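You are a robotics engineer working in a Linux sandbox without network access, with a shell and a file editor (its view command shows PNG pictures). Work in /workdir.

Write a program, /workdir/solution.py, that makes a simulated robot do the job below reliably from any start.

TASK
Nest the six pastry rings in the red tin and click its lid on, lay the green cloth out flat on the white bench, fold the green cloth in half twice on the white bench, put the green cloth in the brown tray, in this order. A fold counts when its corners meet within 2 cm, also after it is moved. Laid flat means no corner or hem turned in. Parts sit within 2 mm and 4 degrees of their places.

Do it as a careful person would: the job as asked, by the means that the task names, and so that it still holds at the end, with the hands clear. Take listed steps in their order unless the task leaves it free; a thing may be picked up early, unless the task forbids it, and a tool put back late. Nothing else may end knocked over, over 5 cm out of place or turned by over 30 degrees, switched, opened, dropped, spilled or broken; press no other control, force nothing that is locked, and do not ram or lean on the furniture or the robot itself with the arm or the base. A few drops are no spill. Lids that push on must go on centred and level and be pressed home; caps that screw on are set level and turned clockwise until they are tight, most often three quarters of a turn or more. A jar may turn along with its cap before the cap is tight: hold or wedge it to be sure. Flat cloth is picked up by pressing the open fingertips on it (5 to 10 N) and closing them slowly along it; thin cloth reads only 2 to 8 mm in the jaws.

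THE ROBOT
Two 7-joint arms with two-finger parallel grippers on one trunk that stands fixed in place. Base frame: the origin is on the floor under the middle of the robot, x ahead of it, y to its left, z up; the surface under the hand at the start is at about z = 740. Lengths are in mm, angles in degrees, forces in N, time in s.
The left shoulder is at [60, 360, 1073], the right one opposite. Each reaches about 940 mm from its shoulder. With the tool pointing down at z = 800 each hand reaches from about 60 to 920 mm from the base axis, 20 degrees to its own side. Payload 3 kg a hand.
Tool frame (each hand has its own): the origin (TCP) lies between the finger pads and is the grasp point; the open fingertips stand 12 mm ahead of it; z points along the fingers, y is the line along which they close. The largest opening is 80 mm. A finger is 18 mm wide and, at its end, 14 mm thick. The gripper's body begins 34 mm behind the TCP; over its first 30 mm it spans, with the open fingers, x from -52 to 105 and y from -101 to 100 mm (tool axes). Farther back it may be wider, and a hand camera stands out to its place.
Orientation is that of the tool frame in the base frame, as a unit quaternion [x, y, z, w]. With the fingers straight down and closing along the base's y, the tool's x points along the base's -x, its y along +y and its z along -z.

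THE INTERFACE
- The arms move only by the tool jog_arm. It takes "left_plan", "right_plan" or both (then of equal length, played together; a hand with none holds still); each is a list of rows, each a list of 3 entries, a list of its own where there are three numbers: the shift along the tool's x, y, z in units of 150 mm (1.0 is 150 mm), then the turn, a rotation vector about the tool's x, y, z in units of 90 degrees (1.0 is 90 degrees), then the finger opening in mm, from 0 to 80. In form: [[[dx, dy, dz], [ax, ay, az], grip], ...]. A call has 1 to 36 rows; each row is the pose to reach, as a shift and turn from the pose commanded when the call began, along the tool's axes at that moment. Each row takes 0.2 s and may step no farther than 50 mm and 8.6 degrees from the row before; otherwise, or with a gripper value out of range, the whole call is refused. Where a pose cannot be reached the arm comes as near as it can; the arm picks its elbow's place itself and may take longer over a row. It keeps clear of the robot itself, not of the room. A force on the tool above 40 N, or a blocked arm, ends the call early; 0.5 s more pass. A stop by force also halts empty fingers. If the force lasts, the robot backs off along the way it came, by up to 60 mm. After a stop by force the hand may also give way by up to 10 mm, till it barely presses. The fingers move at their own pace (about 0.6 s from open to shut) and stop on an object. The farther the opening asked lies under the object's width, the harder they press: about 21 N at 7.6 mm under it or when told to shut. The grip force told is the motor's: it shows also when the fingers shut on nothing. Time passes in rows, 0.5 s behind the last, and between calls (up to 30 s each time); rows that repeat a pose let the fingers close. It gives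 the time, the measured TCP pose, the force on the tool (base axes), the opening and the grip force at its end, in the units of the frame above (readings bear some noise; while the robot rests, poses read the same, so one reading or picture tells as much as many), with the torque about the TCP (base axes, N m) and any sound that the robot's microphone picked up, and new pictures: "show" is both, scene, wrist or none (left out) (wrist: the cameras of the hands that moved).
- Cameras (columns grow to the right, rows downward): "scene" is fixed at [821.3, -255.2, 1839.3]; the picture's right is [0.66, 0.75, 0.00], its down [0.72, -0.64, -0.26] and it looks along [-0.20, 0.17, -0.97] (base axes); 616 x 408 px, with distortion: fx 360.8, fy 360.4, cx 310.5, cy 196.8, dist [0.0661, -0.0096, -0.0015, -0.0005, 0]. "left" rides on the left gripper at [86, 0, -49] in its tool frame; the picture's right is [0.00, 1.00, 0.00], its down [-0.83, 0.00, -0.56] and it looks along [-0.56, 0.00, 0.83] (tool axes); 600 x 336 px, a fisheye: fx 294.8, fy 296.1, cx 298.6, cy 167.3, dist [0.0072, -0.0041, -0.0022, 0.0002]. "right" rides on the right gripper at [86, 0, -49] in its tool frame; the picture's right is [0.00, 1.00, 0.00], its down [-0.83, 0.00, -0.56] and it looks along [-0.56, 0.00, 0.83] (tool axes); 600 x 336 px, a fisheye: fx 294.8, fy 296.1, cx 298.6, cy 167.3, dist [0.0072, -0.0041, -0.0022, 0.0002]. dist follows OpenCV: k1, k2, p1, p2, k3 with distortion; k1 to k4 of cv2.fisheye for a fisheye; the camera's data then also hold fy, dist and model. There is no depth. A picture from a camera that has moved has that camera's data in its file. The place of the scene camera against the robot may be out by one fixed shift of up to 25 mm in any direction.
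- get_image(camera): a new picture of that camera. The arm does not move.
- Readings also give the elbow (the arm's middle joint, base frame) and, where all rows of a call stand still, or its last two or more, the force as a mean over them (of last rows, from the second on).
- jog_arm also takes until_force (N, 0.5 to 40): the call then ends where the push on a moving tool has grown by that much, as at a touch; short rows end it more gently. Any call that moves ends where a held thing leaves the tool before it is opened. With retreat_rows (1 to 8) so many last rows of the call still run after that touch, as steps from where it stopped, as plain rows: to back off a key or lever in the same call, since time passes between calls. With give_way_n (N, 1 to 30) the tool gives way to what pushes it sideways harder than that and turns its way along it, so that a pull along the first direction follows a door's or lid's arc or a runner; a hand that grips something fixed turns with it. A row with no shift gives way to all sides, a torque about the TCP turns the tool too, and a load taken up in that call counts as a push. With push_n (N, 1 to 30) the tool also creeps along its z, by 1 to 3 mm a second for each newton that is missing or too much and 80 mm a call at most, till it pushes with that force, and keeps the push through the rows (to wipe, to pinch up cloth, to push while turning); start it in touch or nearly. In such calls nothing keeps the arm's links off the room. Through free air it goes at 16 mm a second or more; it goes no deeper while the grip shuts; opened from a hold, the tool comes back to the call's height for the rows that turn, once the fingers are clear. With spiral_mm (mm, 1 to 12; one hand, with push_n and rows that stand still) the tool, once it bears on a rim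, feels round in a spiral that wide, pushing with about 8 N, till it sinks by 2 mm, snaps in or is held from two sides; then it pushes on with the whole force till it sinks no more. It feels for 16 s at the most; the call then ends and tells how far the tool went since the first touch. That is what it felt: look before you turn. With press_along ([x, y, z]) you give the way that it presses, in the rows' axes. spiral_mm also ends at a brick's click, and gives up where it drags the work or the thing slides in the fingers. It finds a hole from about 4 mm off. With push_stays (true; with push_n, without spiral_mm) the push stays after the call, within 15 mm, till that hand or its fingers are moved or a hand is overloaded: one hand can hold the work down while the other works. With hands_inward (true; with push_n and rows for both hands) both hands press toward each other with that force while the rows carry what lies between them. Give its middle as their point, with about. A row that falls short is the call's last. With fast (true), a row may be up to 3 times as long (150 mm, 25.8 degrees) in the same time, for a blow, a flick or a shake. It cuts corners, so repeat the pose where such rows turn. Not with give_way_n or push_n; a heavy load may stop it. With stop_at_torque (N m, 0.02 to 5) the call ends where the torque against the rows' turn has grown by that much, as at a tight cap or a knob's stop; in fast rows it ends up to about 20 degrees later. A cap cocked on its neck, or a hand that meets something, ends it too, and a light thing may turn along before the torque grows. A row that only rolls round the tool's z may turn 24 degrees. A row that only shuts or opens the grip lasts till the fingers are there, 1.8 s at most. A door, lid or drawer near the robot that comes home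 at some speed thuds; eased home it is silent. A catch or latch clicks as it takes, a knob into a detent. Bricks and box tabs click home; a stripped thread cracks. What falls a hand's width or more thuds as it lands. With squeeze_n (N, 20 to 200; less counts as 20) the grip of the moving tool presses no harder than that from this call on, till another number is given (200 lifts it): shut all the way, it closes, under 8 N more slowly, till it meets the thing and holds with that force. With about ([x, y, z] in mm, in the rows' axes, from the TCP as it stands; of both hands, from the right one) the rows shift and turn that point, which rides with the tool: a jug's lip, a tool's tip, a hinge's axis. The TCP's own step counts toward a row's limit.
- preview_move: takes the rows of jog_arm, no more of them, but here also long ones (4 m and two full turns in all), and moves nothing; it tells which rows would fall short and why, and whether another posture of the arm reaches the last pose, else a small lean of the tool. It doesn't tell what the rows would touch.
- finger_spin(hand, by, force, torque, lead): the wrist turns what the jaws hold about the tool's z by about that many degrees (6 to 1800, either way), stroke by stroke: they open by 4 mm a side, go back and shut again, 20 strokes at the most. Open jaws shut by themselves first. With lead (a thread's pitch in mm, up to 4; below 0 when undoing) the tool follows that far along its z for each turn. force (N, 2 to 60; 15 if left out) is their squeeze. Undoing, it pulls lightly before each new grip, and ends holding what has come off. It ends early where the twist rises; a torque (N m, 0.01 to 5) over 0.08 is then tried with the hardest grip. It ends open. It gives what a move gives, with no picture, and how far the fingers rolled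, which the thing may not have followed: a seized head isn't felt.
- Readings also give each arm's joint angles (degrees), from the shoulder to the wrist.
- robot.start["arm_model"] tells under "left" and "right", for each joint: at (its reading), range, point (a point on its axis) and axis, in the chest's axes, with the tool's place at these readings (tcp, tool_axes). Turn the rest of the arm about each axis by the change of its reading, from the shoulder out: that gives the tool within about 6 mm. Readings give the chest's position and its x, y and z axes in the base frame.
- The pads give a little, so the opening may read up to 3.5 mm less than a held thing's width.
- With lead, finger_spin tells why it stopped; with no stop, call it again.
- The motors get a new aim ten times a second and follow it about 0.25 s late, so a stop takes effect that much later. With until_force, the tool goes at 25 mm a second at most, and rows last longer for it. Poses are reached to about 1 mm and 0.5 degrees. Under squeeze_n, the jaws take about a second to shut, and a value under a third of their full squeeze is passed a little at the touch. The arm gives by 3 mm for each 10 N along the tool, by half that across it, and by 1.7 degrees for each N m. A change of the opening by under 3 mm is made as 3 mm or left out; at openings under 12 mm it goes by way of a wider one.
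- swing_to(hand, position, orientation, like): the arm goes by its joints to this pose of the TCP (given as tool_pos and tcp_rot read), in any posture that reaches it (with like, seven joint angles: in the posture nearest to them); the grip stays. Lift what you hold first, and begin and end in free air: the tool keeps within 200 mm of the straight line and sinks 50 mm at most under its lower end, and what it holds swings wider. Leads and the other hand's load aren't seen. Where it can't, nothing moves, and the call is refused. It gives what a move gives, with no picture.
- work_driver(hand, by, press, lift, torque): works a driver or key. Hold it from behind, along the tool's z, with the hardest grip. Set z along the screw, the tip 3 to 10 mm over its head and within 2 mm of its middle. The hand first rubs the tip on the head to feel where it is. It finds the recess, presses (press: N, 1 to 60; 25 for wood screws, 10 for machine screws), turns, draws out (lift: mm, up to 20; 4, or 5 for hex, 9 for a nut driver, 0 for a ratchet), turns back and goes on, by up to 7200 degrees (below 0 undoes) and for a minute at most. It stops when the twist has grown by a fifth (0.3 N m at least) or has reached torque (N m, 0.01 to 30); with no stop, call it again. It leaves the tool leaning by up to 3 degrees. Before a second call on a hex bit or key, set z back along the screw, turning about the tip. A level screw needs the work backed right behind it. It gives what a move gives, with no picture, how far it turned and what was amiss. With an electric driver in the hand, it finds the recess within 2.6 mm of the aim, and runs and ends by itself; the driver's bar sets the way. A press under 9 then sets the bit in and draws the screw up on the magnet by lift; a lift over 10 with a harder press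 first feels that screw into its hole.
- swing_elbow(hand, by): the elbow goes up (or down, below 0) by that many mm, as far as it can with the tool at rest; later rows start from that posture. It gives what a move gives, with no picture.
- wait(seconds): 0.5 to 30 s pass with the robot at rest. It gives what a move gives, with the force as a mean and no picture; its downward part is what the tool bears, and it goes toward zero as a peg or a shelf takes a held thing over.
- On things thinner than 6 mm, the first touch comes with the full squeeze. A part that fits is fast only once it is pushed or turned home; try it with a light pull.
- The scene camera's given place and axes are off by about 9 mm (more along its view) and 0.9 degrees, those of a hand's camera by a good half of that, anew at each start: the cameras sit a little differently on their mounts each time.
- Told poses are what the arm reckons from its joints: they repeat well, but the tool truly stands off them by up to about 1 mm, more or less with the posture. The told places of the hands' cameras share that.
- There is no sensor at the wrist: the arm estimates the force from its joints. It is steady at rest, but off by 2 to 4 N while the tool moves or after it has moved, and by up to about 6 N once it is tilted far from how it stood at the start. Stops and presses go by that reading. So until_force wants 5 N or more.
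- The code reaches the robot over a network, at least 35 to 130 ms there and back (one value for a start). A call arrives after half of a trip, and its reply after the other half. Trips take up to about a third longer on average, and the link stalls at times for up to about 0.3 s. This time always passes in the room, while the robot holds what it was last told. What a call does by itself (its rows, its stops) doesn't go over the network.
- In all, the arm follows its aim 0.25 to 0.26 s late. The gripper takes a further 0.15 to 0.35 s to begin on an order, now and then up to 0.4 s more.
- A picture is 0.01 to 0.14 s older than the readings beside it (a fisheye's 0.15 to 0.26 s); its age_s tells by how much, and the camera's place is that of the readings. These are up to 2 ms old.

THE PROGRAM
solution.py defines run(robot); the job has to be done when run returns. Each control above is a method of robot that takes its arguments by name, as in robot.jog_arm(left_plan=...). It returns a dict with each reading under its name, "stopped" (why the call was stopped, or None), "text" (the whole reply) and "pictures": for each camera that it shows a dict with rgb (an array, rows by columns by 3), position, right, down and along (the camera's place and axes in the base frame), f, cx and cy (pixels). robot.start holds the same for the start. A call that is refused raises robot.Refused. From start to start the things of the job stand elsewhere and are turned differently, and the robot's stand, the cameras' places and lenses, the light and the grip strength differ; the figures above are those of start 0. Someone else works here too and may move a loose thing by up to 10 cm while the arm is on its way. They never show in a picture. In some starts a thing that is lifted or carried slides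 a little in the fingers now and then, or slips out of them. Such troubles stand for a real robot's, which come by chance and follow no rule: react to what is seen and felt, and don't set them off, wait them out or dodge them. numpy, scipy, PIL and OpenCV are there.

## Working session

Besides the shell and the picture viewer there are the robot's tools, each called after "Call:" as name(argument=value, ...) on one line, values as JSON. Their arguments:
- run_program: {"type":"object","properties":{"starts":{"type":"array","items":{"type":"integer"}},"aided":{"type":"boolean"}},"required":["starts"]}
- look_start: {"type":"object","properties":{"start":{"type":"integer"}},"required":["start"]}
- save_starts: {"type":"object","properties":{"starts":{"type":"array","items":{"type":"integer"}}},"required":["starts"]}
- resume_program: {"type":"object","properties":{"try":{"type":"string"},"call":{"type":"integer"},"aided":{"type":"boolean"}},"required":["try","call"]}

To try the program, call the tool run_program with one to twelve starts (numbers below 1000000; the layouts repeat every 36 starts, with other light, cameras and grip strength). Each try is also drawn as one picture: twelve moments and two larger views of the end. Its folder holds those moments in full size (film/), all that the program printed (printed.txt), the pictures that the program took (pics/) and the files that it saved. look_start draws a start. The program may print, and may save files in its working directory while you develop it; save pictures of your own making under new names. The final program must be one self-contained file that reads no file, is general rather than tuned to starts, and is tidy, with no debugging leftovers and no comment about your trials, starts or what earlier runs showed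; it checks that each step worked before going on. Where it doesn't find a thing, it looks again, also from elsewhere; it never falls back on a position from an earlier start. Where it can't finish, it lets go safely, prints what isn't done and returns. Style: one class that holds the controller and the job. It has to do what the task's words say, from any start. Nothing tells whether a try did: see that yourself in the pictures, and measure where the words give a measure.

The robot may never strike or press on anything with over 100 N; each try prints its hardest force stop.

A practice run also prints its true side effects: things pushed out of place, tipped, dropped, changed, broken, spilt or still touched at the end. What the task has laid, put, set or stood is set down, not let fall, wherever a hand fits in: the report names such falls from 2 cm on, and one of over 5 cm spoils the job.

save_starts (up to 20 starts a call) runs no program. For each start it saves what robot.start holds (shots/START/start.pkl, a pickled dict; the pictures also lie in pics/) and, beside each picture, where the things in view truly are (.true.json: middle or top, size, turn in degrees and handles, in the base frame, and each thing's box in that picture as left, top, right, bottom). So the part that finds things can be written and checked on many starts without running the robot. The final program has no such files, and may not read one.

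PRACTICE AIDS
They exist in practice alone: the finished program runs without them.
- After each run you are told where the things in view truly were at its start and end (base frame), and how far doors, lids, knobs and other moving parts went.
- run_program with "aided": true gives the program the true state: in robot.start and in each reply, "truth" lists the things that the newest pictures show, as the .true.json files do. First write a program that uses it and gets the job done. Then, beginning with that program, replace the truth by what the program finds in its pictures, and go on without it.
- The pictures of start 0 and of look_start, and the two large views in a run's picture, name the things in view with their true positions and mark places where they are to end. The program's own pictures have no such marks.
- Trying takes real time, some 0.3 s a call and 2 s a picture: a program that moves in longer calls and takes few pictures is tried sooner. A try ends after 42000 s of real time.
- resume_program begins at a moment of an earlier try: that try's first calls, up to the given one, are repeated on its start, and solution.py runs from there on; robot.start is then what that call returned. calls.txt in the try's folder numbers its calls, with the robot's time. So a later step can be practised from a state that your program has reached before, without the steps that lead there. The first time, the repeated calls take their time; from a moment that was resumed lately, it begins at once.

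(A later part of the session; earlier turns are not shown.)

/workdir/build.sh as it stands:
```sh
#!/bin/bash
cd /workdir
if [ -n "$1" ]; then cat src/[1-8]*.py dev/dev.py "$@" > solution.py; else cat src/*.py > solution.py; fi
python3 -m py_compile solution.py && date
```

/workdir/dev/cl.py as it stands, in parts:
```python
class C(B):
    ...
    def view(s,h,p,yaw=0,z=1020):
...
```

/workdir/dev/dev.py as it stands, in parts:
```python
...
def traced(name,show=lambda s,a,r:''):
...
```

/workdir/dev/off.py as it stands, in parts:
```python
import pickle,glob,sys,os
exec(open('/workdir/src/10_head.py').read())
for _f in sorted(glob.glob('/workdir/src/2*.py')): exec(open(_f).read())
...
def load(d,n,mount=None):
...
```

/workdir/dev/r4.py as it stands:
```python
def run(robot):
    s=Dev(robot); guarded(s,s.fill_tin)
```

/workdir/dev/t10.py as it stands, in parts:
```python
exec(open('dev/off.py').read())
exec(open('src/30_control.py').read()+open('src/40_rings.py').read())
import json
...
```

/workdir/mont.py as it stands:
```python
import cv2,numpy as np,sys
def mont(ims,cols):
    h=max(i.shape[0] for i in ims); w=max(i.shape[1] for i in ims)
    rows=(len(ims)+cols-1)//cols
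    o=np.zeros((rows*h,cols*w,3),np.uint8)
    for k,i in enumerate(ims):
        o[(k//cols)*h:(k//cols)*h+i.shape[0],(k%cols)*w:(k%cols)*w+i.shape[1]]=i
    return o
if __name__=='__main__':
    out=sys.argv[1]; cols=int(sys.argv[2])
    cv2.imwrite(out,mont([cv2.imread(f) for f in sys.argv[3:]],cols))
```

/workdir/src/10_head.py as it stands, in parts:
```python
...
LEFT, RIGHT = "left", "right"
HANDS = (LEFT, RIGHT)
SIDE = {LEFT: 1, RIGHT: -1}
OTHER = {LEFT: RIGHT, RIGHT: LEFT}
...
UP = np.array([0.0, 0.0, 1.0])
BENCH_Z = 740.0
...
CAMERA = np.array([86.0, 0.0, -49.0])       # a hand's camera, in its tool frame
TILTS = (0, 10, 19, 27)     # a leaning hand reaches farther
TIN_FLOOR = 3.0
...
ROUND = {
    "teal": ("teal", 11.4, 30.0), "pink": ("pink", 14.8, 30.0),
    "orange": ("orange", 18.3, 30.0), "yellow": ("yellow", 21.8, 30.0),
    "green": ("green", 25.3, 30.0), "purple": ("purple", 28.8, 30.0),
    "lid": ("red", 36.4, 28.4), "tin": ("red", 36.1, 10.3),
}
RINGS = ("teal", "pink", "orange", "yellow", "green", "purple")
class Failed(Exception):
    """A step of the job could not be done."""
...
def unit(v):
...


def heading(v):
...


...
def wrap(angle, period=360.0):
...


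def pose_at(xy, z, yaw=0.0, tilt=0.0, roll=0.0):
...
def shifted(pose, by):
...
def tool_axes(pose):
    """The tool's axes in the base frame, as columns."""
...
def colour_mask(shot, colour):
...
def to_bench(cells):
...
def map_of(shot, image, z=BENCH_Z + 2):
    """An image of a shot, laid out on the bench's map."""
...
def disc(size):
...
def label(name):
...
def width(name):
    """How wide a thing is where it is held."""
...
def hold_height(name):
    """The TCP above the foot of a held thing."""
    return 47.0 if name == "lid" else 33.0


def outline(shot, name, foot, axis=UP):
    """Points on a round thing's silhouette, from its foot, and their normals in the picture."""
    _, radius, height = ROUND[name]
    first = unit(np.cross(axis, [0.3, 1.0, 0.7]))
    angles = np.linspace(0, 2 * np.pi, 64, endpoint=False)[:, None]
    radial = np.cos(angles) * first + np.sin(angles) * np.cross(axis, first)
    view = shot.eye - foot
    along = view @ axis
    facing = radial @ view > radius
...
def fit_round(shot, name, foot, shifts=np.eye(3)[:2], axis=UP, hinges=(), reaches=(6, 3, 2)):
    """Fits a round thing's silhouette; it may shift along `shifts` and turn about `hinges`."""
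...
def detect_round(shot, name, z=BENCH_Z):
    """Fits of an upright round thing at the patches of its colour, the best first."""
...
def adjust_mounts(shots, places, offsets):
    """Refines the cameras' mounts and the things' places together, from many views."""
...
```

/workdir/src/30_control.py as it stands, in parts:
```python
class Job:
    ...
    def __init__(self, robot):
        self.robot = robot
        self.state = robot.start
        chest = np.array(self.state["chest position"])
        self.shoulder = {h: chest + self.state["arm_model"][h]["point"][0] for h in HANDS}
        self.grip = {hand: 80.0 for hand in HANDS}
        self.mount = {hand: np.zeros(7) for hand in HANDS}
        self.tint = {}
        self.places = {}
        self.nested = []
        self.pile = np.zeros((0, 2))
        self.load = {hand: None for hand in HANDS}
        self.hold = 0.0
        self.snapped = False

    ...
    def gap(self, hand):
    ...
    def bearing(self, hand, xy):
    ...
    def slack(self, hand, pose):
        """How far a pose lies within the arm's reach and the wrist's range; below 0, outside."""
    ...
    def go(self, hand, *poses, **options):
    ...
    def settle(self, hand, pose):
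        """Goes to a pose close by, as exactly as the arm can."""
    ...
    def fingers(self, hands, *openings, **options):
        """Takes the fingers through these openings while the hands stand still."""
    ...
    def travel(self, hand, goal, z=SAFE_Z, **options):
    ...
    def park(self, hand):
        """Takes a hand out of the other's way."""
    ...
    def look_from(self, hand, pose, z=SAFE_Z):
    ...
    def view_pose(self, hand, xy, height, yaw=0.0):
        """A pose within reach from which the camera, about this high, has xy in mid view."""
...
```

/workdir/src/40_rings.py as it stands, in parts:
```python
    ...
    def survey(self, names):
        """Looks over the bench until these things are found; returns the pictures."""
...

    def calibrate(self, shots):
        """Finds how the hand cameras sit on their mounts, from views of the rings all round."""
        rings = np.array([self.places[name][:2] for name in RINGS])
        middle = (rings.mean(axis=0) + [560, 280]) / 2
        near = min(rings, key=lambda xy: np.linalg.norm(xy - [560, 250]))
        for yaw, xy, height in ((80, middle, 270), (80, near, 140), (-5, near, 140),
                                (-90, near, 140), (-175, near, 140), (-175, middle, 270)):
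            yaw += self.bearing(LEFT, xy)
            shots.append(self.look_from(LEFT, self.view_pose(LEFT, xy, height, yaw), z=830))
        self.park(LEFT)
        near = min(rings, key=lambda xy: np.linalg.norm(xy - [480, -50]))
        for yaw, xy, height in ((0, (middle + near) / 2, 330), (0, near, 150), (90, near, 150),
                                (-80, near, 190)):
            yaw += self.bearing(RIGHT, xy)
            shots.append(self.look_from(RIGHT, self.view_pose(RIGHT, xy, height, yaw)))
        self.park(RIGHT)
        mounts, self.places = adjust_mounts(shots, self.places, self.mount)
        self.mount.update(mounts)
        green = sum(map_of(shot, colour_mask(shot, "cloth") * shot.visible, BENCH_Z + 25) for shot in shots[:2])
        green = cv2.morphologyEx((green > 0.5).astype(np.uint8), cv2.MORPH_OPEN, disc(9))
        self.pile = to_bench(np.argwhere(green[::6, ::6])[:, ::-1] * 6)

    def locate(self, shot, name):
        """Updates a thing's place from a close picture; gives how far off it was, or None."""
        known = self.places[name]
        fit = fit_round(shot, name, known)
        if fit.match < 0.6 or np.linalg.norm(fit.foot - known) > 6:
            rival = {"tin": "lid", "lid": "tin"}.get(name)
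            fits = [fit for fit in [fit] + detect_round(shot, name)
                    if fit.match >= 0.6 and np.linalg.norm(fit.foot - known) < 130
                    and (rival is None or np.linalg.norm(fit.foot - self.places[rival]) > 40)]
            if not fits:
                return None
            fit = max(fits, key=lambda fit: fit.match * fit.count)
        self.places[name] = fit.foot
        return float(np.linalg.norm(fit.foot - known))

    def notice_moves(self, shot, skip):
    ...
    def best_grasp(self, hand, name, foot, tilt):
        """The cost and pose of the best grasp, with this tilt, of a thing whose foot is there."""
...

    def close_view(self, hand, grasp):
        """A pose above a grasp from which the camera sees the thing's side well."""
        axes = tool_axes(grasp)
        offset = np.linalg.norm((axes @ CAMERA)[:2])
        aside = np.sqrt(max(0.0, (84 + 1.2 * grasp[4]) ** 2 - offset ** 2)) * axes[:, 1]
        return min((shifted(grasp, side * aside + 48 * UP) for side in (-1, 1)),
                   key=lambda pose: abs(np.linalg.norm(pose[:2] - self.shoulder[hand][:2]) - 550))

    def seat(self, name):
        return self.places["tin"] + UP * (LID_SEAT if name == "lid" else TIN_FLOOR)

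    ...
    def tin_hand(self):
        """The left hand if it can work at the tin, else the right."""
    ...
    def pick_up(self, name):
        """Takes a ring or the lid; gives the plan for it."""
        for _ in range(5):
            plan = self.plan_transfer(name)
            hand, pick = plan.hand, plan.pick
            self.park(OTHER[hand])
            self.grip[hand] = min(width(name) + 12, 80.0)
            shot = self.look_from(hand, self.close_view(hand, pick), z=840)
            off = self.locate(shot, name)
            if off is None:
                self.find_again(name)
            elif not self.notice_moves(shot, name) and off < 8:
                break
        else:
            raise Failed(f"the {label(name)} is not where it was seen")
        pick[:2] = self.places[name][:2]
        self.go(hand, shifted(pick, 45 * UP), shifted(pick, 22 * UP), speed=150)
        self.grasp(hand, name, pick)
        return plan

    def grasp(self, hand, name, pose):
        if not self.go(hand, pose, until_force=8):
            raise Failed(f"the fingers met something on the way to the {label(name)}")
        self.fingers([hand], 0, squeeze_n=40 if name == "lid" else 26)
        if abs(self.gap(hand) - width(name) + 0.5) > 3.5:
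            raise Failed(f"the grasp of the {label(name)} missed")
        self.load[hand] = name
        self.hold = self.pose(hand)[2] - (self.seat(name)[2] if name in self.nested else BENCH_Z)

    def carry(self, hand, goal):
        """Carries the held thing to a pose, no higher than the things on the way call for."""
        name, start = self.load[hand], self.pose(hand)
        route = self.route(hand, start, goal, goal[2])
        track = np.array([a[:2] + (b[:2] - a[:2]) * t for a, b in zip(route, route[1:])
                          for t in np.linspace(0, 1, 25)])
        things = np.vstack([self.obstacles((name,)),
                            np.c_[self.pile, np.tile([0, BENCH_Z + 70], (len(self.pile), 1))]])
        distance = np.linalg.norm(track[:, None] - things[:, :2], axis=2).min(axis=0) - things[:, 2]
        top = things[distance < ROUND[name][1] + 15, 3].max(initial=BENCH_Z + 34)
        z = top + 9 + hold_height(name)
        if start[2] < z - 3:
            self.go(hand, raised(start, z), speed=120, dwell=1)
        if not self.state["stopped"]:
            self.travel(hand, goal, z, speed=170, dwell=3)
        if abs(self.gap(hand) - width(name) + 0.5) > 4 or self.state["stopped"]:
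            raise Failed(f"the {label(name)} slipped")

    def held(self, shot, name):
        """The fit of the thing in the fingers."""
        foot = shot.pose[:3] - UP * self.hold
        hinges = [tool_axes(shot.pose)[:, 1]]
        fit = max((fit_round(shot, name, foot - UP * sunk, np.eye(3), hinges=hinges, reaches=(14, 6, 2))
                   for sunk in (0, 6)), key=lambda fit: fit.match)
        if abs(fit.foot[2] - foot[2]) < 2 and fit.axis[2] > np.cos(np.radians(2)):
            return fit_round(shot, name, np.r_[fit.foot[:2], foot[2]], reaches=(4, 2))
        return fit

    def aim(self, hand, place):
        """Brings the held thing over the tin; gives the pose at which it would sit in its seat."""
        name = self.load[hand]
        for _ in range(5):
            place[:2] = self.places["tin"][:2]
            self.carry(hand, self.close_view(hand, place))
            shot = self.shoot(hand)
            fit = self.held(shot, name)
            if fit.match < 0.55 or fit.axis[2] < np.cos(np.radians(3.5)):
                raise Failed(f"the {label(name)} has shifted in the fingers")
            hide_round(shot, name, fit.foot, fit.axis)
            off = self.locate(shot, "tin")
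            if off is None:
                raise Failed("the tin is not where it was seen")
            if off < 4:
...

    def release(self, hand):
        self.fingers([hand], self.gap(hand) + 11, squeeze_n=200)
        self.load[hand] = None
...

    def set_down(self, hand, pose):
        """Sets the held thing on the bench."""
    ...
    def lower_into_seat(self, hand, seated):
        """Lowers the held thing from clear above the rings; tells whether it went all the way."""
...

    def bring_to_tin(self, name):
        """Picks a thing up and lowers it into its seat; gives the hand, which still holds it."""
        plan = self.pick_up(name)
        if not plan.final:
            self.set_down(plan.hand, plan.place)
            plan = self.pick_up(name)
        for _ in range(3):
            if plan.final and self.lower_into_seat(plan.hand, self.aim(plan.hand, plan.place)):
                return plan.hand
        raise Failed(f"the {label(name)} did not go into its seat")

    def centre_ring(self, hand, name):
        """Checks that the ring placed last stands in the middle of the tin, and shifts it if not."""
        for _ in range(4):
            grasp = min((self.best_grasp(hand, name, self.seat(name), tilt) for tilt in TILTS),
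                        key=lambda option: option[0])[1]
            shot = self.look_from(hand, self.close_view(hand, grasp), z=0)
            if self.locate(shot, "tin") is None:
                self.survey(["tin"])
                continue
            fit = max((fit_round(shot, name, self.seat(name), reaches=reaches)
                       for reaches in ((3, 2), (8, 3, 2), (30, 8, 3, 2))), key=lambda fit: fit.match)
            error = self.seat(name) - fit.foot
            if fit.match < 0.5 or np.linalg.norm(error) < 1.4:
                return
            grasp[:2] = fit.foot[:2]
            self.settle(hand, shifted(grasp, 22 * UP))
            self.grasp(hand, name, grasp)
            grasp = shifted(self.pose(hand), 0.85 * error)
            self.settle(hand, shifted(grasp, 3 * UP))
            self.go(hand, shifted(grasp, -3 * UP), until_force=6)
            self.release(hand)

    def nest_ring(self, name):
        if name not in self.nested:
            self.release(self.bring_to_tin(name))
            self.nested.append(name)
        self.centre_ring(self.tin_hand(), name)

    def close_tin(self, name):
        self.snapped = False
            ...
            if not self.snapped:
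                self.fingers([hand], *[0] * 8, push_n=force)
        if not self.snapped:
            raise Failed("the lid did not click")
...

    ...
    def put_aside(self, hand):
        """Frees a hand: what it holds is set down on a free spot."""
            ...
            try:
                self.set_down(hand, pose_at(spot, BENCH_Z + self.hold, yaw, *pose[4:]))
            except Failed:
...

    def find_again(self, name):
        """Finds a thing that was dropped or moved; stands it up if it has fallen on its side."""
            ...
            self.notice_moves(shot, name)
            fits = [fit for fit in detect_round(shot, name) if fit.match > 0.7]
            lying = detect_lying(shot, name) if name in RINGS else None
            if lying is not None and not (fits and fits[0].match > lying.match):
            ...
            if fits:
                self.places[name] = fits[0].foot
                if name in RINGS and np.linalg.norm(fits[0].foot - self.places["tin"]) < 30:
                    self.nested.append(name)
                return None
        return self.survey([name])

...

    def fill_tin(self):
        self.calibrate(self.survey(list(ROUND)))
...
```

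View /workdir/view/a.png

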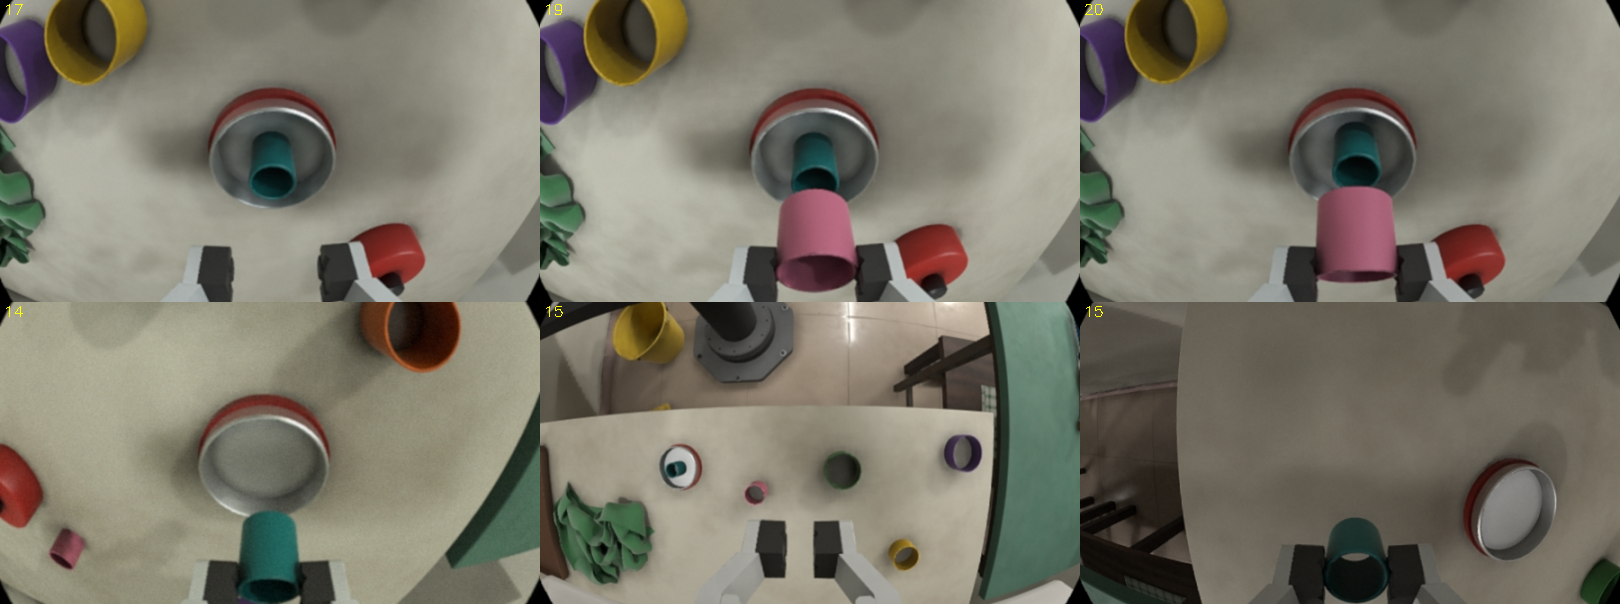

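```bash
cd /workdir && python3 - <<'EOF'
p='src/40_rings.py'; s=open(p).read()
def rep(a,b,new):
    global s
    i=s.index(a); j=s.index(b,i); s=s[:i]+new+s[j:]
rep("    def calibrate(","    def locate(",'''    def calibrate(self, shots):
        """Finds how the hand cameras sit on their mounts, from views of the rings all round."""
        rings = np.array([self.places[name][:2] for name in RINGS])
        middle = (rings.mean(axis=0) + [560, 280]) / 2
        shots.append(self.look_from(LEFT, self.view_pose(LEFT, middle, 270, self.bearing(LEFT, middle) + 80)))
        near = min(rings[1:], key=lambda xy: np.linalg.norm(xy - [560, 280]))
        for twist in (85, -5, -95, -185):
            shots.append(self.look_from(LEFT, pose_at(near, 824, self.bearing(LEFT, near) + twist), z=824))
        shots.append(self.look_from(LEFT, self.view_pose(LEFT, middle, 270, self.bearing(LEFT, middle) - 175)))
        self.park(LEFT)
        near = min(rings, key=lambda xy: np.linalg.norm(xy - [480, -50]))
        for twist, xy, height in ((0, (middle + near) / 2, 330), (0, near, 150), (90, near, 150),
                                  (-80, near, 190)):
            shots.append(self.look_from(RIGHT, self.view_pose(RIGHT, xy, height, self.bearing(RIGHT, xy) + twist)))
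        self.park(RIGHT)
        mounts, self.places = adjust_mounts(shots, self.places, self.mount)
        self.mount.update(mounts)
        green = sum(map_of(shot, colour_mask(shot, "cloth") * shot.visible, BENCH_Z + 25) for shot in shots[:2])
        green = cv2.morphologyEx((green > 0.5).astype(np.uint8), cv2.MORPH_OPEN, disc(9))
        self.pile = to_bench(np.argwhere(green[::6, ::6])[:, ::-1] * 6)

''')
s=s.replace('''        self.places[name] = fit.foot
        return float(np.linalg.norm(fit.foot - known))
''','''        self.places[name] = fit.foot - (self.tin_bias * sight(shot, fit.foot) if name == "tin" else 0)
        return float(np.linalg.norm(self.places[name] - known))

    def look_at_tin(self):
        """Two close pictures of the tin from different sides; updates its place."""
        for _ in range(4):
            hand = self.tin_hand()
            self.park(OTHER[hand])
            tin, here = self.places["tin"], self.pose(hand)
            views = [view for tilt in TILTS for twist in range(-180, 91, 15) for view in close_views(
                pose_at(tin, tin[2] + 36, self.bearing(hand, tin) + SIDE[hand] * twist, tilt))
                if self.slack(hand, view) > 5]
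            sides = [heading(tin - view[:3] - tool_axes(view) @ CAMERA) for view in views]

            def effort(pair):
                a, b = (views[i] for i in pair)
                return (abs(a[3] - here[3]) / 2 + abs(a[3] - b[3]) + 4 * (a[4] + b[4])
                        + 5 * max(0, 88 - abs(wrap(sides[pair[0]] - sides[pair[1]]))))

            shots = []
            for index in min(np.ndindex(len(views), len(views)), key=effort):
                near = np.linalg.norm(self.pose(hand)[:2] - tin[:2]) < 130
                shots.append(self.look_from(hand, views[index], z=0 if near else 840))
                off = self.locate(shots[-1], "tin")
                if off is None:
                    self.find_again("tin")
                if off is None or off > 15:
                    break
            else:
                fits = [fit_round(shot, "tin", self.places["tin"]).foot for shot in shots]
                self.places["tin"], bias = cross_bearings(shots, fits)
                self.tin_bias = float(np.clip((self.tin_bias + bias) / 2 if self.tin_bias else bias, -2, 2))
                return shots
        raise Failed("the tin is not where it was seen")
''')
rep("    def close_view(","    def seat(",'''    def close_view(self, hand, grasp):
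        """The close view of a grasp's place that is easier to reach."""
        return min(close_views(grasp),
                   key=lambda pose: abs(np.linalg.norm(pose[:2] - self.shoulder[hand][:2]) - 550))

''')
s=s.replace('''        self.go(hand, shifted(pick, 45 * UP), shifted(pick, 22 * UP), speed=150)
        self.grasp(hand, name, pick)
        return plan
''','''        self.go(hand, shifted(pick, 45 * UP), shifted(pick, 22 * UP), speed=150)
        self.grasp(hand, name, pick, self.places[name])
        return plan
''')
rep("    def grasp(","    def carry(",'''    def grasp(self, hand, name, pose, foot):
        """Goes down to a pose and grips the thing whose foot is there."""
        if not self.go(hand, pose, until_force=8):
            raise Failed(f"the fingers met something on the way to the {label(name)}")
        self.fingers([hand], 0)
        if abs(self.gap(hand) - width(name) + 0.5) > 3.5:
            raise Failed(f"the grasp of the {label(name)} missed")
        pose = self.pose(hand)
        self.load[hand] = name
        self.hold = (foot - pose[:3]) @ tool_axes(pose) * [1, 0, 1]

''')
rep("    def held(","    def aim(",'''    def held(self, shot, name):
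        """The fit of the thing in the fingers."""
        axes = tool_axes(shot.pose)
        foot = shot.pose[:3] + axes @ self.hold
        fit = fit_round(shot, name, foot, reaches=(8, 4, 2))
        if fit.match > 0.75 and np.linalg.norm(fit.foot - foot) < 3:
            fit.foot += (foot - fit.foot - axes[:, 1] * ((foot - fit.foot) @ axes[:, 1])) / 2
            return fit
        return max((fit_round(shot, name, foot - UP * sunk, np.eye(3), hinges=[axes[:, 1]], reaches=(14, 6, 2))
                    for sunk in (0, 6)), key=lambda fit: fit.match)

''')
s=s.replace("np.cos(np.radians(3.5))","np.cos(np.radians(4.5))")
s=s.replace("self.fingers([hand], self.gap(hand) + 11, squeeze_n=200)","self.fingers([hand], self.gap(hand) + 11)")
rep("    def bring_to_tin(","    def close_tin(",'''    def bring_to_tin(self, name):
        """Picks a thing up and lowers it into its seat; gives the hand, which still holds it."""
        plan = self.pick_up(name)
        if not plan.final:
            self.set_down(plan.hand, plan.place)
            plan = self.pick_up(name)
        if not (plan.final and self.lower_into_seat(plan.hand, self.aim(plan.hand, plan.place))):
            raise Failed(f"the {label(name)} did not go into its seat")
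        return plan.hand

    def offset_in_tin(self, name):
        """How far a ring stands from the middle of the tin, or None if it is not seen there."""
        shots, offsets = self.look_at_tin(), []
        for shot in shots:
            tin = fit_round(shot, "tin", self.places["tin"]).foot + TIN_FLOOR * UP
            fit = max((fit_round(shot, name, tin, reaches=reaches)
                       for reaches in ((3, 2), (8, 3, 2), (30, 8, 3, 2))), key=lambda fit: fit.match)
            if fit.match < 0.45:
                return None
            offsets.append(fit.foot - tin)
        offset, bias = cross_bearings(shots, offsets, self.places["tin"])
        return offset if abs(bias) < 4 else None

    def centre_ring(self, name):
        """Checks that the outermost ring stands in the middle of the tin, and shifts it if not."""
        for _ in range(4):
            offset = self.offset_in_tin(name)
            if offset is None or np.linalg.norm(offset) < 0.9:
                return
            hand, foot = self.tin_hand(), self.seat(name) + offset
            grasp = min((self.best_grasp(hand, name, foot, tilt) for tilt in TILTS), key=lambda option: option[0])[1]
            self.grip[hand] = min(width(name) + 12, 80.0)
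            self.travel(hand, shifted(grasp, 22 * UP), z=0)
            self.grasp(hand, name, grasp, foot)
            grasp = shifted(self.pose(hand), -offset)
            self.settle(hand, shifted(grasp, 2.5 * UP))
            self.go(hand, shifted(grasp, -3 * UP), until_force=6)
            self.release(hand)

    def nest_ring(self, name):
        if name not in self.nested:
            self.release(self.bring_to_tin(name))
            self.nested.append(name)
        self.centre_ring(name)

''')
s=s.replace("pose_at(spot, BENCH_Z + self.hold, yaw, *pose[4:])","pose_at(spot, BENCH_Z + hold_height(name), yaw, *pose[4:])")
s=s.replace("self.grasp(hand, name, pick)\n        spot","self.grasp(hand, name, pick, middle)\n        spot")
s=s.replace('''            fits = [fit for fit in detect_round(shot, name) if fit.match > 0.7]
''','''            fits = [fit for fit in detect_round(shot, name) if fit.match > 0.65 and (
                name != "tin" or "lid" in self.nested or np.linalg.norm(fit.foot - self.places["lid"]) > 45)]
''')
s=s.replace('''                self.places[name] = fits[0].foot
                if name in RINGS and np.linalg.norm(fits[0].foot - self.places["tin"]) < 30:
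                    self.nested.append(name)
                return None
''','''                self.places[name] = fits[0].foot
                return None
''')
i=s.index("    def fill_tin(")
s=s[:i]+'''    def take_stock(self, name):
        """After a mishap with a thing: sees to the rings in the tin, and finds the thing."""
        if name in RINGS and name not in self.nested and self.offset_in_tin(name) is not None:
            self.nested.append(name)
        if name not in self.nested:
            if self.nested:
                self.centre_ring(self.nested[-1])
            self.find_again(name)

    def fill_tin(self):
        self.calibrate(self.survey(list(ROUND)))
        self.look_at_tin()
        for name in (*RINGS, "lid"):
            for attempt in range(6):
                try:
                    if attempt:
                        self.take_stock(name)
                    (self.close_tin if name == "lid" else self.nest_ring)(name)
                    break
                except Failed:
                    for hand in HANDS:
                        self.put_aside(hand)
                    if attempt == 5:
                        raise
'''
open(p,'w').write(s)
p='src/10_head.py'; s=open(p).read()
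s=s.replace("return 47.0 if name == \"lid\" else 33.0","return 47.0 if name == \"lid\" else 32.0")
s=s.replace('''def outline(shot, name''','''def close_views(grasp):
    """Poses above a grasp, to either side, from which the camera sees the thing's wall well."""
    axes = tool_axes(grasp)
    behind = np.linalg.norm((axes @ CAMERA)[:2])
    aside = np.sqrt(max(0.0, (84 + 1.2 * grasp[4]) ** 2 - behind ** 2))
    return [shifted(grasp, side * axes[:, 1] + 48 * UP) for side in {-aside, aside}]


def sight(shot, point):
    """The level direction in which a camera sees a point."""
    return unit((point - shot.eye) * [1, 1, 0])


def cross_bearings(shots, readings, point=None):
    """A vector, and the error along the line of sight that its readings in several shots share."""
    sights = [sight(shot, readings[0] if point is None else point) for shot in shots]
    terms = np.vstack([np.c_[np.eye(3), along] for along in sights])
    solution = np.linalg.lstsq(terms, np.ravel(readings), rcond=None)[0]
    return np.r_[solution[:2], readings[0][2]], solution[3]


def outline(shot, name''',1)
open(p,'w').write(s)
p='src/30_control.py'; s=open(p).read()
s=s.replace("        self.hold = 0.0\n","        self.hold = np.zeros(3)\n        self.tin_bias = 0.0\n")
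open(p,'w').write(s)
EOF
cat > dev/e4.py <<'EOF'
def terr(s,n): return (s.places[n][:2]-s.T[n]['centre'][:2]) if n in s.T else ''
def toff(s,n): return f"TRUE {(np.array(s.T[n]['centre'])-s.T['tin']['centre'])[:2]}" if n in s.T and 'tin' in s.T else ''
traced('survey',lambda s,a,r:f"{a[0]} {len(r)} views")
traced('calibrate',lambda s,a,r:f"{s.mount} {[terr(s,n) for n in s.places]}".replace('array',''))
traced('look_at_tin',lambda s,a,r:f"bias {s.tin_bias:.2f} err {terr(s,'tin')}")
traced('pick_up',lambda s,a,r:f"{r.hand} {s.pose(r.hand)} gap {s.gap(r.hand)} {r.final}")
traced('held',lambda s,a,r:f"{(r.foot-a[0].pose[:3])@tool_axes(a[0].pose)-s.hold} ax {np.degrees(r.axis[:2])} m {r.match:.2f}")
traced('lower_into_seat',lambda s,a,r:f"{r} {s.pose(a[0])-a[1]}")
traced('offset_in_tin',lambda s,a,r:f"{r} {toff(s,a[0])}")
for n in 'close_tin nest_ring put_aside find_again stand_up set_down take_stock'.split(): traced(n)
EOF
./build.sh dev/e4.py dev/r4.py
```

```text
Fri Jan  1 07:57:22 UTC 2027
```

Call:
run_program(starts=[0,6,9,14,21], aided=true)

```text
start 0: the program ran to its end; ended at 301 s after 204 calls; force stops 0; side effects: none; picture: runs/010_start0/film.png
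truly, at the start (base frame, mm): red tin middle [758.0, 290.0, 750.0], turned 90.0 degrees; purple pastry ring middle [674.0, 141.0, 755.0], turned -95.0 degrees; green pastry ring middle [565.0, 266.0, 755.0], turned -78.0 degrees; yellow pastry ring middle [674.0, 215.0, 755.0], turned -176.0 degrees; orange pastry ring middle [638.0, 368.0, 755.0], turned 144.0 degrees; pink pastry ring middle [596.0, 96.0, 755.0], turned -117.0 degrees; teal pastry ring middle [813.0, 147.0, 755.0], turned 23.0 degrees; red tin lid middle [882.0, 378.0, 764.0], turned 97.0 degrees; green cloth middle [783.0, -54.0, 759.0], its own corners [[732.0, 77.0, 741.0], [824.0, 4.0, 741.0], [826.0, -106.0, 766.0], [685.0, -155.0, 741.0]], 25% lying open; white bench top [810.0, -10.0, 740.0], turned -90.0 degrees; shift tray top [670.0, -410.0, 744.0], turned -90.0 degrees; brown tray middle [670.0, -410.0, 755.0], turned -90.0 degrees
truly, at the end (base frame, mm): red tin middle [758.0, 290.0, 750.0], turned 90.0 degrees; purple pastry ring middle [758.0, 291.0, 759.0], turned -82.0 degrees; green pastry ring middle [758.0, 291.0, 759.0], turned -74.0 degrees; yellow pastry ring middle [757.0, 291.0, 759.0], turned -125.0 degrees; orange pastry ring middle [758.0, 290.0, 759.0], turned 138.0 degrees; pink pastry ring middle [757.0, 289.0, 759.0], turned -96.0 degrees; teal pastry ring middle [758.0, 290.0, 759.0], turned 32.0 degrees; red tin lid middle [758.0, 290.0, 774.0], turned -121.0 degrees; green cloth middle [783.0, -54.0, 759.0], its own corners [[732.0, 77.0, 741.0], [824.0, 4.0, 741.0], [826.0, -106.0, 766.0], [685.0, -155.0, 741.0]], 25% lying open; white bench top [810.0, -10.0, 740.0], turned -90.0 degrees; shift tray top [670.0, -410.0, 744.0], turned -90.0 degrees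; brown tray middle [670.0, -410.0, 755.0], turned -90.0 degrees

start 6: the program ran to its end; ended at 302 s after 205 calls; force stops 0; side effects: none; picture: runs/010_start6/film.png
truly, at the start (base frame, mm): red tin middle [672.0, 134.0, 750.0], turned -134.0 degrees; purple pastry ring middle [611.0, 544.0, 755.0], turned -5.0 degrees; green pastry ring middle [472.0, 236.0, 755.0], turned -32.0 degrees; yellow pastry ring middle [631.0, 272.0, 755.0], turned 177.0 degrees; orange pastry ring middle [777.0, 387.0, 755.0], turned -29.0 degrees; pink pastry ring middle [488.0, 307.0, 755.0], turned 127.0 degrees; teal pastry ring middle [574.0, 192.0, 755.0], turned 37.0 degrees; red tin lid middle [449.0, 451.0, 764.0], turned 127.0 degrees; green cloth middle [611.0, -49.0, 761.0], its own corners [[536.0, 66.0, 741.0], [646.0, 12.0, 741.0], [668.0, -41.0, 770.0], [602.0, -147.0, 772.0]], 21% lying open; white bench top [710.0, -10.0, 740.0], turned -90.0 degrees; shift tray top [570.0, -410.0, 744.0], turned -90.0 degrees; brown tray middle [570.0, -410.0, 755.0], turned -90.0 degrees
truly, at the end (base frame, mm): red tin middle [673.0, 134.0, 750.0], turned -135.0 degrees; purple pastry ring middle [672.0, 134.0, 759.0], turned -44.0 degrees; green pastry ring middle [673.0, 135.0, 759.0], turned -35.0 degrees; red tin lid middle [673.0, 134.0, 774.0], turned 93.0 degrees; green cloth middle [611.0, -49.0, 761.0], its own corners [[536.0, 66.0, 741.0], [646.0, 12.0, 741.0], [668.0, -41.0, 770.0], [602.0, -147.0, 772.0]], 21% lying open; white bench top [710.0, -10.0, 740.0], turned -90.0 degrees; shift tray top [570.0, -410.0, 744.0], turned -90.0 degrees; brown tray middle [570.0, -410.0, 755.0], turned -90.0 degrees

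start 9: the program ran to its end; ended at 333 s after 200 calls; force stops 0; side effects: none; picture: runs/010_start9/film.png
truly, at the start (base frame, mm): red tin middle [922.0, 373.0, 750.0], turned 150.0 degrees; purple pastry ring middle [511.0, 472.0, 755.0], turned 4.0 degrees; green pastry ring middle [828.0, 218.0, 755.0], turned 160.0 degrees; yellow pastry ring middle [466.0, 135.0, 755.0], turned -158.0 degrees; orange pastry ring middle [748.0, 121.0, 755.0], turned 99.0 degrees; pink pastry ring middle [642.0, 156.0, 755.0], turned 58.0 degrees; teal pastry ring middle [693.0, 474.0, 755.0], turned -18.0 degrees; red tin lid middle [646.0, 303.0, 764.0], turned 32.0 degrees; green cloth middle [699.0, -52.0, 760.0], its own corners [[619.0, 57.0, 741.0], [721.0, 20.0, 741.0], [744.0, -80.0, 764.0], [663.0, -74.0, 767.0]], 22% lying open; white bench top [760.0, -10.0, 740.0], turned -90.0 degrees; shift tray top [620.0, -410.0, 744.0], turned -90.0 degrees; brown tray middle [620.0, -410.0, 755.0], turned -90.0 degrees
truly, at the end (base frame, mm): red tin middle [929.0, 374.0, 750.0], turned 151.0 degrees; purple pastry ring middle [929.0, 374.0, 759.0], turned 1.0 degrees; green pastry ring middle [929.0, 373.0, 759.0], turned 98.0 degrees; yellow pastry ring middle [928.0, 374.0, 759.0], turned 53.0 degrees; orange pastry ring middle [929.0, 374.0, 759.0], turned -136.0 degrees; pink pastry ring middle [929.0, 374.0, 759.0], turned -131.0 degrees; teal pastry ring middle [929.0, 374.0, 759.0], turned 154.0 degrees; red tin lid middle [929.0, 374.0, 774.0], turned -139.0 degrees; green cloth middle [699.0, -52.0, 760.0], its own corners [[619.0, 57.0, 741.0], [721.0, 20.0, 741.0], [744.0, -80.0, 764.0], [663.0, -74.0, 767.0]], 22%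 lying open; white bench top [760.0, -10.0, 740.0], turned -90.0 degrees; shift tray top [620.0, -410.0, 744.0], turned -90.0 degrees; brown tray middle [620.0, -410.0, 755.0], turned -90.0 degrees

start 14: the program ran to its end; ended at 284 s after 193 calls; force stops 0; side effects: none; picture: runs/010_start14/film.png
truly, at the start (base frame, mm): red tin middle [501.0, 84.0, 750.0], turned -54.0 degrees; purple pastry ring middle [480.0, 530.0, 755.0], turned -45.0 degrees; green pastry ring middle [503.0, 332.0, 755.0], turned 155.0 degrees; yellow pastry ring middle [641.0, 435.0, 755.0], turned 102.0 degrees; orange pastry ring middle [832.0, 461.0, 755.0], turned -144.0 degrees; pink pastry ring middle [536.0, 209.0, 755.0], turned 134.0 degrees; teal pastry ring middle [831.0, 354.0, 755.0], turned -102.0 degrees; red tin lid middle [899.0, 198.0, 764.0], turned -155.0 degrees; green cloth middle [639.0, -111.0, 760.0], its own corners [[615.0, 18.0, 742.0], [692.0, -61.0, 741.0], [664.0, -163.0, 761.0], [536.0, -212.0, 741.0]], 24% lying open; white bench top [760.0, -10.0, 740.0], turned -90.0 degrees; shift tray top [620.0, -410.0, 744.0], turned -90.0 degrees; brown tray middle [620.0, -410.0, 755.0], turned -90.0 degrees
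truly, at the end (base frame, mm): red tin middle [502.0, 83.0, 750.0], turned -54.0 degrees; purple pastry ring middle [502.0, 84.0, 759.0], turned -99.0 degrees; green pastry ring middle [501.0, 84.0, 759.0], turned 127.0 degrees; yellow pastry ring middle [502.0, 83.0, 759.0], turned 62.0 degrees; orange pastry ring middle [502.0, 83.0, 759.0], turned 177.0 degrees; pink pastry ring middle [502.0, 83.0, 759.0], turned 119.0 degrees; teal pastry ring middle [502.0, 83.0, 759.0], turned -133.0 degrees; red tin lid middle [502.0, 83.0, 774.0], turned -11.0 degrees; green cloth middle [639.0, -111.0, 760.0], its own corners [[615.0, 18.0, 742.0], [692.0, -61.0, 741.0], [664.0, -163.0, 761.0], [536.0, -212.0, 741.0]], 24% lying open; white bench top [760.0, -10.0, 740.0], turned -90.0 degrees; shift tray top [620.0, -410.0, 744.0], turned -90.0 degrees; brown tray middle [620.0, -410.0, 755.0], turned -90.0 degrees

start 21: the program ran to its end; ended at 326 s after 196 calls; force stops 0; side effects: none; picture: runs/010_start21/film.png
truly, at the start (base frame, mm): red tin middle [842.0, 90.0, 750.0], turned 51.0 degrees; purple pastry ring middle [725.0, 106.0, 755.0], turned 154.0 degrees; green pastry ring middle [540.0, 229.0, 755.0], turned -112.0 degrees; yellow pastry ring middle [695.0, 237.0, 755.0], turned -121.0 degrees; orange pastry ring middle [674.0, 317.0, 755.0], turned -17.0 degrees; pink pastry ring middle [509.0, 431.0, 755.0], turned 89.0 degrees; teal pastry ring middle [697.0, 38.0, 755.0], turned 180.0 degrees; red tin lid middle [666.0, 442.0, 764.0], turned -80.0 degrees; green cloth middle [649.0, -112.0, 762.0], its own corners [[615.0, 12.0, 744.0], [708.0, -68.0, 741.0], [680.0, -162.0, 772.0], [604.0, -194.0, 776.0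]], 21% lying open; white bench top [760.0, -110.0, 740.0], turned -90.0 degrees; shift tray top [620.0, -510.0, 744.0], turned -90.0 degrees; brown tray middle [620.0, -510.0, 755.0], turned -90.0 degrees
truly, at the end (base frame, mm): red tin middle [850.0, 88.0, 750.0], turned 52.0 degrees; purple pastry ring middle [850.0, 88.0, 759.0], turned -55.0 degrees; green pastry ring middle [849.0, 87.0, 759.0], turned 79.0 degrees; yellow pastry ring middle [850.0, 89.0, 759.0], turned 66.0 degrees; orange pastry ring middle [850.0, 88.0, 759.0], turned 165.0 degrees; pink pastry ring middle [849.0, 88.0, 759.0], turned -104.0 degrees; teal pastry ring middle [850.0, 89.0, 759.0], turned -37.0 degrees; red tin lid middle [850.0, 88.0, 774.0], turned 89.0 degrees; green cloth middle [649.0, -112.0, 762.0], its own corners [[615.0, 12.0, 744.0], [708.0, -68.0, 741.0], [680.0, -162.0, 772.0], [604.0, -194.0, 776.0]], 21% lying open; white bench top [760.0, -110.0, 740.0], turned -90.0 degrees; shift tray top [620.0, -510.0, 744.0], turned -90.0 degrees; brown tray middle [620.0, -510.0, 755.0], turned -90.0 degrees
```

```bash
cd /workdir && for s in 0 6 9 14 21; do echo "== $s $(tail -1 runs/010_start$s/log.txt)"; grep -E "FAILED|!|take_stock" runs/010_start$s/log.txt | cut -c1-130; grep -E "offset_in_tin" runs/010_start$s/log.txt | sed 's/.*offset_in_tin//; s/ 0\. \]/]/; s/TRUE //; s/  */ /g' | tr '\n' '|'; echo;  grep -E "held" runs/010_start$s/log.txt | sed 's/.*held//; s/ax \[0. 0.\]//; s/  */ /g' | tr '\n' '|'; echo; grep look_at_tin runs/010_start$s/log.txt | tail -1; done; tail -25 runs/010_start6/calls.txt | cut -c1-150 | tail -8
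```

```text
== 0 [301s p46] END real 324
[298s p46]   ! heard: snap
 teal [0.4 0.1] [0. 0.]| pink [-0.5 0.6 ] [0. 1.]| orange [0.3 0.9] [0. 1.]| orange [-0.3 -1.4 ] [ 0. -1.]| orange [ 0.2 -0.5 ] [0. 0.]| yellow [-0.8 0.1 ] [-1. 1.]| green [ 0.3 -0.1 ] [0. 0.]| purple [-0.1 0.5 ] [0. 1.]|
 teal [ 0.5 -1. 0. ] m 0.78| pink [ 0.4 -1. 0. ] m 0.98| orange [ 0.6 -1. 0. ] m 0.98| yellow [ 1.2 -1.1 -0. ] m 1.00| green [ 0.3 -0.8 -0. ] m 0.86| purple [ 0.5 -0.7 -0. ] m 0.95| lid [ 0.1 -1. 0. ] m 0.96|
[271s p44] look_at_tin bias 0.99 err [-0.3 -0.7]
== 6 [302s p50] END real 330
[299s p50]   ! heard: snap
 teal [-0.2 0.2 ] [0. 0.]| pink [ 0.4 -1.4 ] [ 1. -1.]| pink [-0.8 0.2 ] [0. 0.]| orange [0.7 0.3] [0. 0.]| yellow [0.6 0.2] [0. 0.]| green [0.2 0.6] [0. 1.]| purple [ 1. -0.8 ] [ 1. -1.]| purple [-0.9 -0. ] [-1. 0.]|
 teal [ 0.2 -0.4 0. ] m 0.84| pink [ 0.2 -0.2 -0. ] m 0.98| orange [ 0.3 -0.3 0. ] m 0.94| yellow [ 0.4 -0.7 -0. ] m 0.98| green [ 0.4 -0.7 -0. ] m 0.95| purple [-0.3 -0.3 0. ] m 0.93| lid [ 0.4 -0.8 -0. ] m 0.88|
[276s p48] look_at_tin bias 1.02 err [-0.7 -0.1]
== 9 [333s p47] END real 358
[246s p36] nest_ring FAILED the purple ring has shifted in the fingers
[272s p41] take_stock purple 
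[330s p47]   ! heard: snap
 teal [0. 0.6] [0. 1.]| pink [-0.3 -0.1 ] [0. 0.]| orange [-0.1 0.5 ] [0. 1.]| yellow [-0.5 -0.2 ] [0. 0.]| green None [0. 0.]| purple None [-340. -190.]| green None [0. 0.]| purple [-0.3 -0.1 ] [0. 0.]|
 teal [ 0.5 -1.1 0.3] m 0.97| pink [ 0.4 -1.3 0.2] m 1.00| orange [ 0.7 -1.1 0.3] m 0.97| yellow [ 0.1 -0.8 0. ] m 1.00| green [ 0.3 -1. 0.1] m 1.00| purple [-6. -0.7 7.3] ax [5.1 0.1] m 0.87| purple [ 0.2 -1.2 0.1] m 0.76| lid [ 0.5 -1. 0.2] m 1.00|
[302s p45] look_at_tin bias 0.60 err [0.8 1.2]
== 14 [284s p42] END real 311
[281s p42]   ! heard: snap
 teal [ 0.5 -0.7 ] [0. 0.]| pink [ 0.4 -0.1 ] [0. 0.]| orange [ 1. -0.3 ] [1. 0.]| orange [-0.2 -0.2 ] [0. 0.]| yellow [ 0.4 -0.5 ] [0. 0.]| green [-0.5 0.4 ] [-1. 1.]| purple [0.1 0.2] [0. 1.]|
 teal [ 0.4 -0. 0. ] m 0.85| pink [ 0.2 -0.2 0. ] m 1.00| orange [ 0.4 -0.1 -0. ] m 1.00| yellow [-0.1 -0.1 -0. ] m 1.00| green [-0.5 -0. 1.4] ax [ 2.2 -1.4] m 0.79| purple [ 0.5 -0.1 -0. ] m 0.90| lid [-0.7 -0.9 -0.4] m 1.00|
[256s p40] look_at_tin bias 0.83 err [ 0.4 -0.4]
== 21 [326s p42] END real 365
[323s p42]   ! heard: snap
 teal [0.4 0.7] [0. 1.]| pink [-0.2 0.5 ] [-1. 0.]| orange [-0.2 0.2 ] [0. 0.]| yellow [0. 0.8] [0. 1.]| green [1.7 0.4] [1. 0.]| green None [-1. -1.]| purple [ 0. -0.5 ] [0. 0.]|
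 teal [1. 0.7 0.3] m 1.00| pink [0.7 1.1 0.2] m 1.00| orange [0.9 0.8 0.3] m 1.00| yellow [1.1 1. 0.4] m 1.00| green [1.3 0.7 0.4] m 1.00| purple [0.8 0.9 0.3] m 0.97| lid [0.8 0.6 0.3] m 0.94|
[288s p40] look_at_tin bias 0.30 err [ 0.6 -0.7]
198 292.5 s jog_arm
199 293.4 s jog_arm
200 294.6 s jog_arm
201 295.6 s jog_arm
202 297.1 s jog_arm
203 299.2 s jog_arm
204 301.0 s jog_arm
205 301.9 s jog_arm
```

```bash
cd /workdir && python3 - <<'EOF'
p='src/40_rings.py'; s=open(p).read()
s=s.replace('''        """Goes down to a pose and grips the thing whose foot is there."""
        if not self.go(hand, pose, until_force=8):''','''        """Goes down to a pose and grips the thing whose foot is there."""
        if not self.go(hand, shifted(pose, -self.off_centre[hand] * tool_axes(pose)[:, 1]), until_force=8):''')
s=s.replace('''        self.hold = (foot - pose[:3]) @ tool_axes(pose) * [1, 0, 1]
''','''        self.hold = (foot - pose[:3]) @ tool_axes(pose)
        self.hold[1] = self.off_centre[hand]
''')
s=s.replace('''            fit.foot += (foot - fit.foot - axes[:, 1] * ((foot - fit.foot) @ axes[:, 1])) / 2
''','''            aside = (fit.foot - foot) @ axes[:, 1]
            self.off_centre[shot.hand] = self.hold[1] + 0.7 * aside
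            fit.foot += (foot + aside * axes[:, 1] - fit.foot) / 2
''')
s=s.replace('''            grasp = shifted(self.pose(hand), -offset)
''','''            pose = self.pose(hand)
            grasp = shifted(pose, (self.seat(name) - pose[:3] - tool_axes(pose) @ self.hold) * [1, 1, 0])
''')
s=s.replace('''                self.fingers([hand], *[0] * 8, push_n=force)
''','''                self.fingers([hand], *[0] * 8, push_n=force, press_along=(-UP @ tool_axes(self.pose(hand))).tolist())
''')
open(p,'w').write(s)
p='src/30_control.py'; s=open(p).read()
s=s.replace("        self.tin_bias = 0.0\n","        self.off_centre = {hand: 0.0 for hand in HANDS}\n        self.tin_bias = 0.0\n")
open(p,'w').write(s)
EOF
cat dev/cl.py | head -70; grep -h "calibrate" runs/010_start*/log.txt | cut -c1-170
```

```text
class C(B):
    def cloth(s,tag=''):
        c=s.truth('green cloth')
        log(tag,'pic',s.n,'t',s.r['clock'],'own',[[int(v) for v in p] for p in c['own_corners']],'open',c['lies_open'],'top',c['top_z'],{k:v for k,v in c.items() if k not in('name','centre','corners','own_corners','lies_open','top_z')})
        return np.array(c['own_corners'])
    def pinch(s,spec,w=36,push=7,zt=748):
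        """spec: hand->(xy,R)"""
        s.path({h:[([p[0],p[1],830],R,w)] for h,(p,R) in spec.items()})
        for h,(p,R) in spec.items():
            s.go(h,[p[0],p[1],768],R)
            s.go(h,[p[0],p[1],zt],R,until_force=6)
            s.path({h:[(None,None,g) for g in (w*2/3,w/3,0,0)]},push_n=push); s.show(h,'pinched')
    def view(s,h,p,yaw=0,z=1020):
        s.go(h,[p[0]+22,p[1],z],down(yaw,34),80); s.pic(h)
[65s p14] calibrate {'left': ([-3.2, -3.3,  5.2,  0.4, -0.6, -0.8, -0.1]), 'right': ([-0.8,  1.6, -1.7, -0.5,  0.4, -0.4,  0.1])} [([-0.8,  0.1]), ([-0.3,  1. ]), ([-0.2,
[58s p12] calibrate {'left': ([ 3.1,  5.2, -3.7, -0.1, -0.3, -0. , -0.1]), 'right': ([-0.1,  0.7,  6.9, -0.6,  0.6, -0.3,  0. ])} [([ 0.5, -1.8]), ([-0.6,  0.4]), ([ 0.4,
[56s p12] calibrate {'left': ([-1.6, -0. ,  1.7,  0.2, -0.3,  0.2,  0.2]), 'right': ([ 3.2, -0. ,  5.4, -0. ,  0.7, -0.4,  0. ])} [([0.6, 0.1]), ([ 0.9, -0.7]), ([ 0.7, -
[77s p18] calibrate {'left': ([ 0.9, -0.9,  7.7, -0.1, -0.4,  0.5, -0. ]), 'right': ([-4.3, -0.6,  1.5, -0.2, -0.2,  0. ,  0.2])} [([0.6, 0.3]), ([ 0.1, -0.4]), ([ 0. , -
[54s p12] calibrate {'left': ([-1.9,  0.2,  9.3, -0.1,  0.3, -0. ,  0.1]), 'right': ([ 1.1, -0.6,  3. ,  0.3, -0.3, -0.3,  0.3])} [([0.6, 2. ]), ([0.2, 1.2]), ([-0. ,  0.
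```

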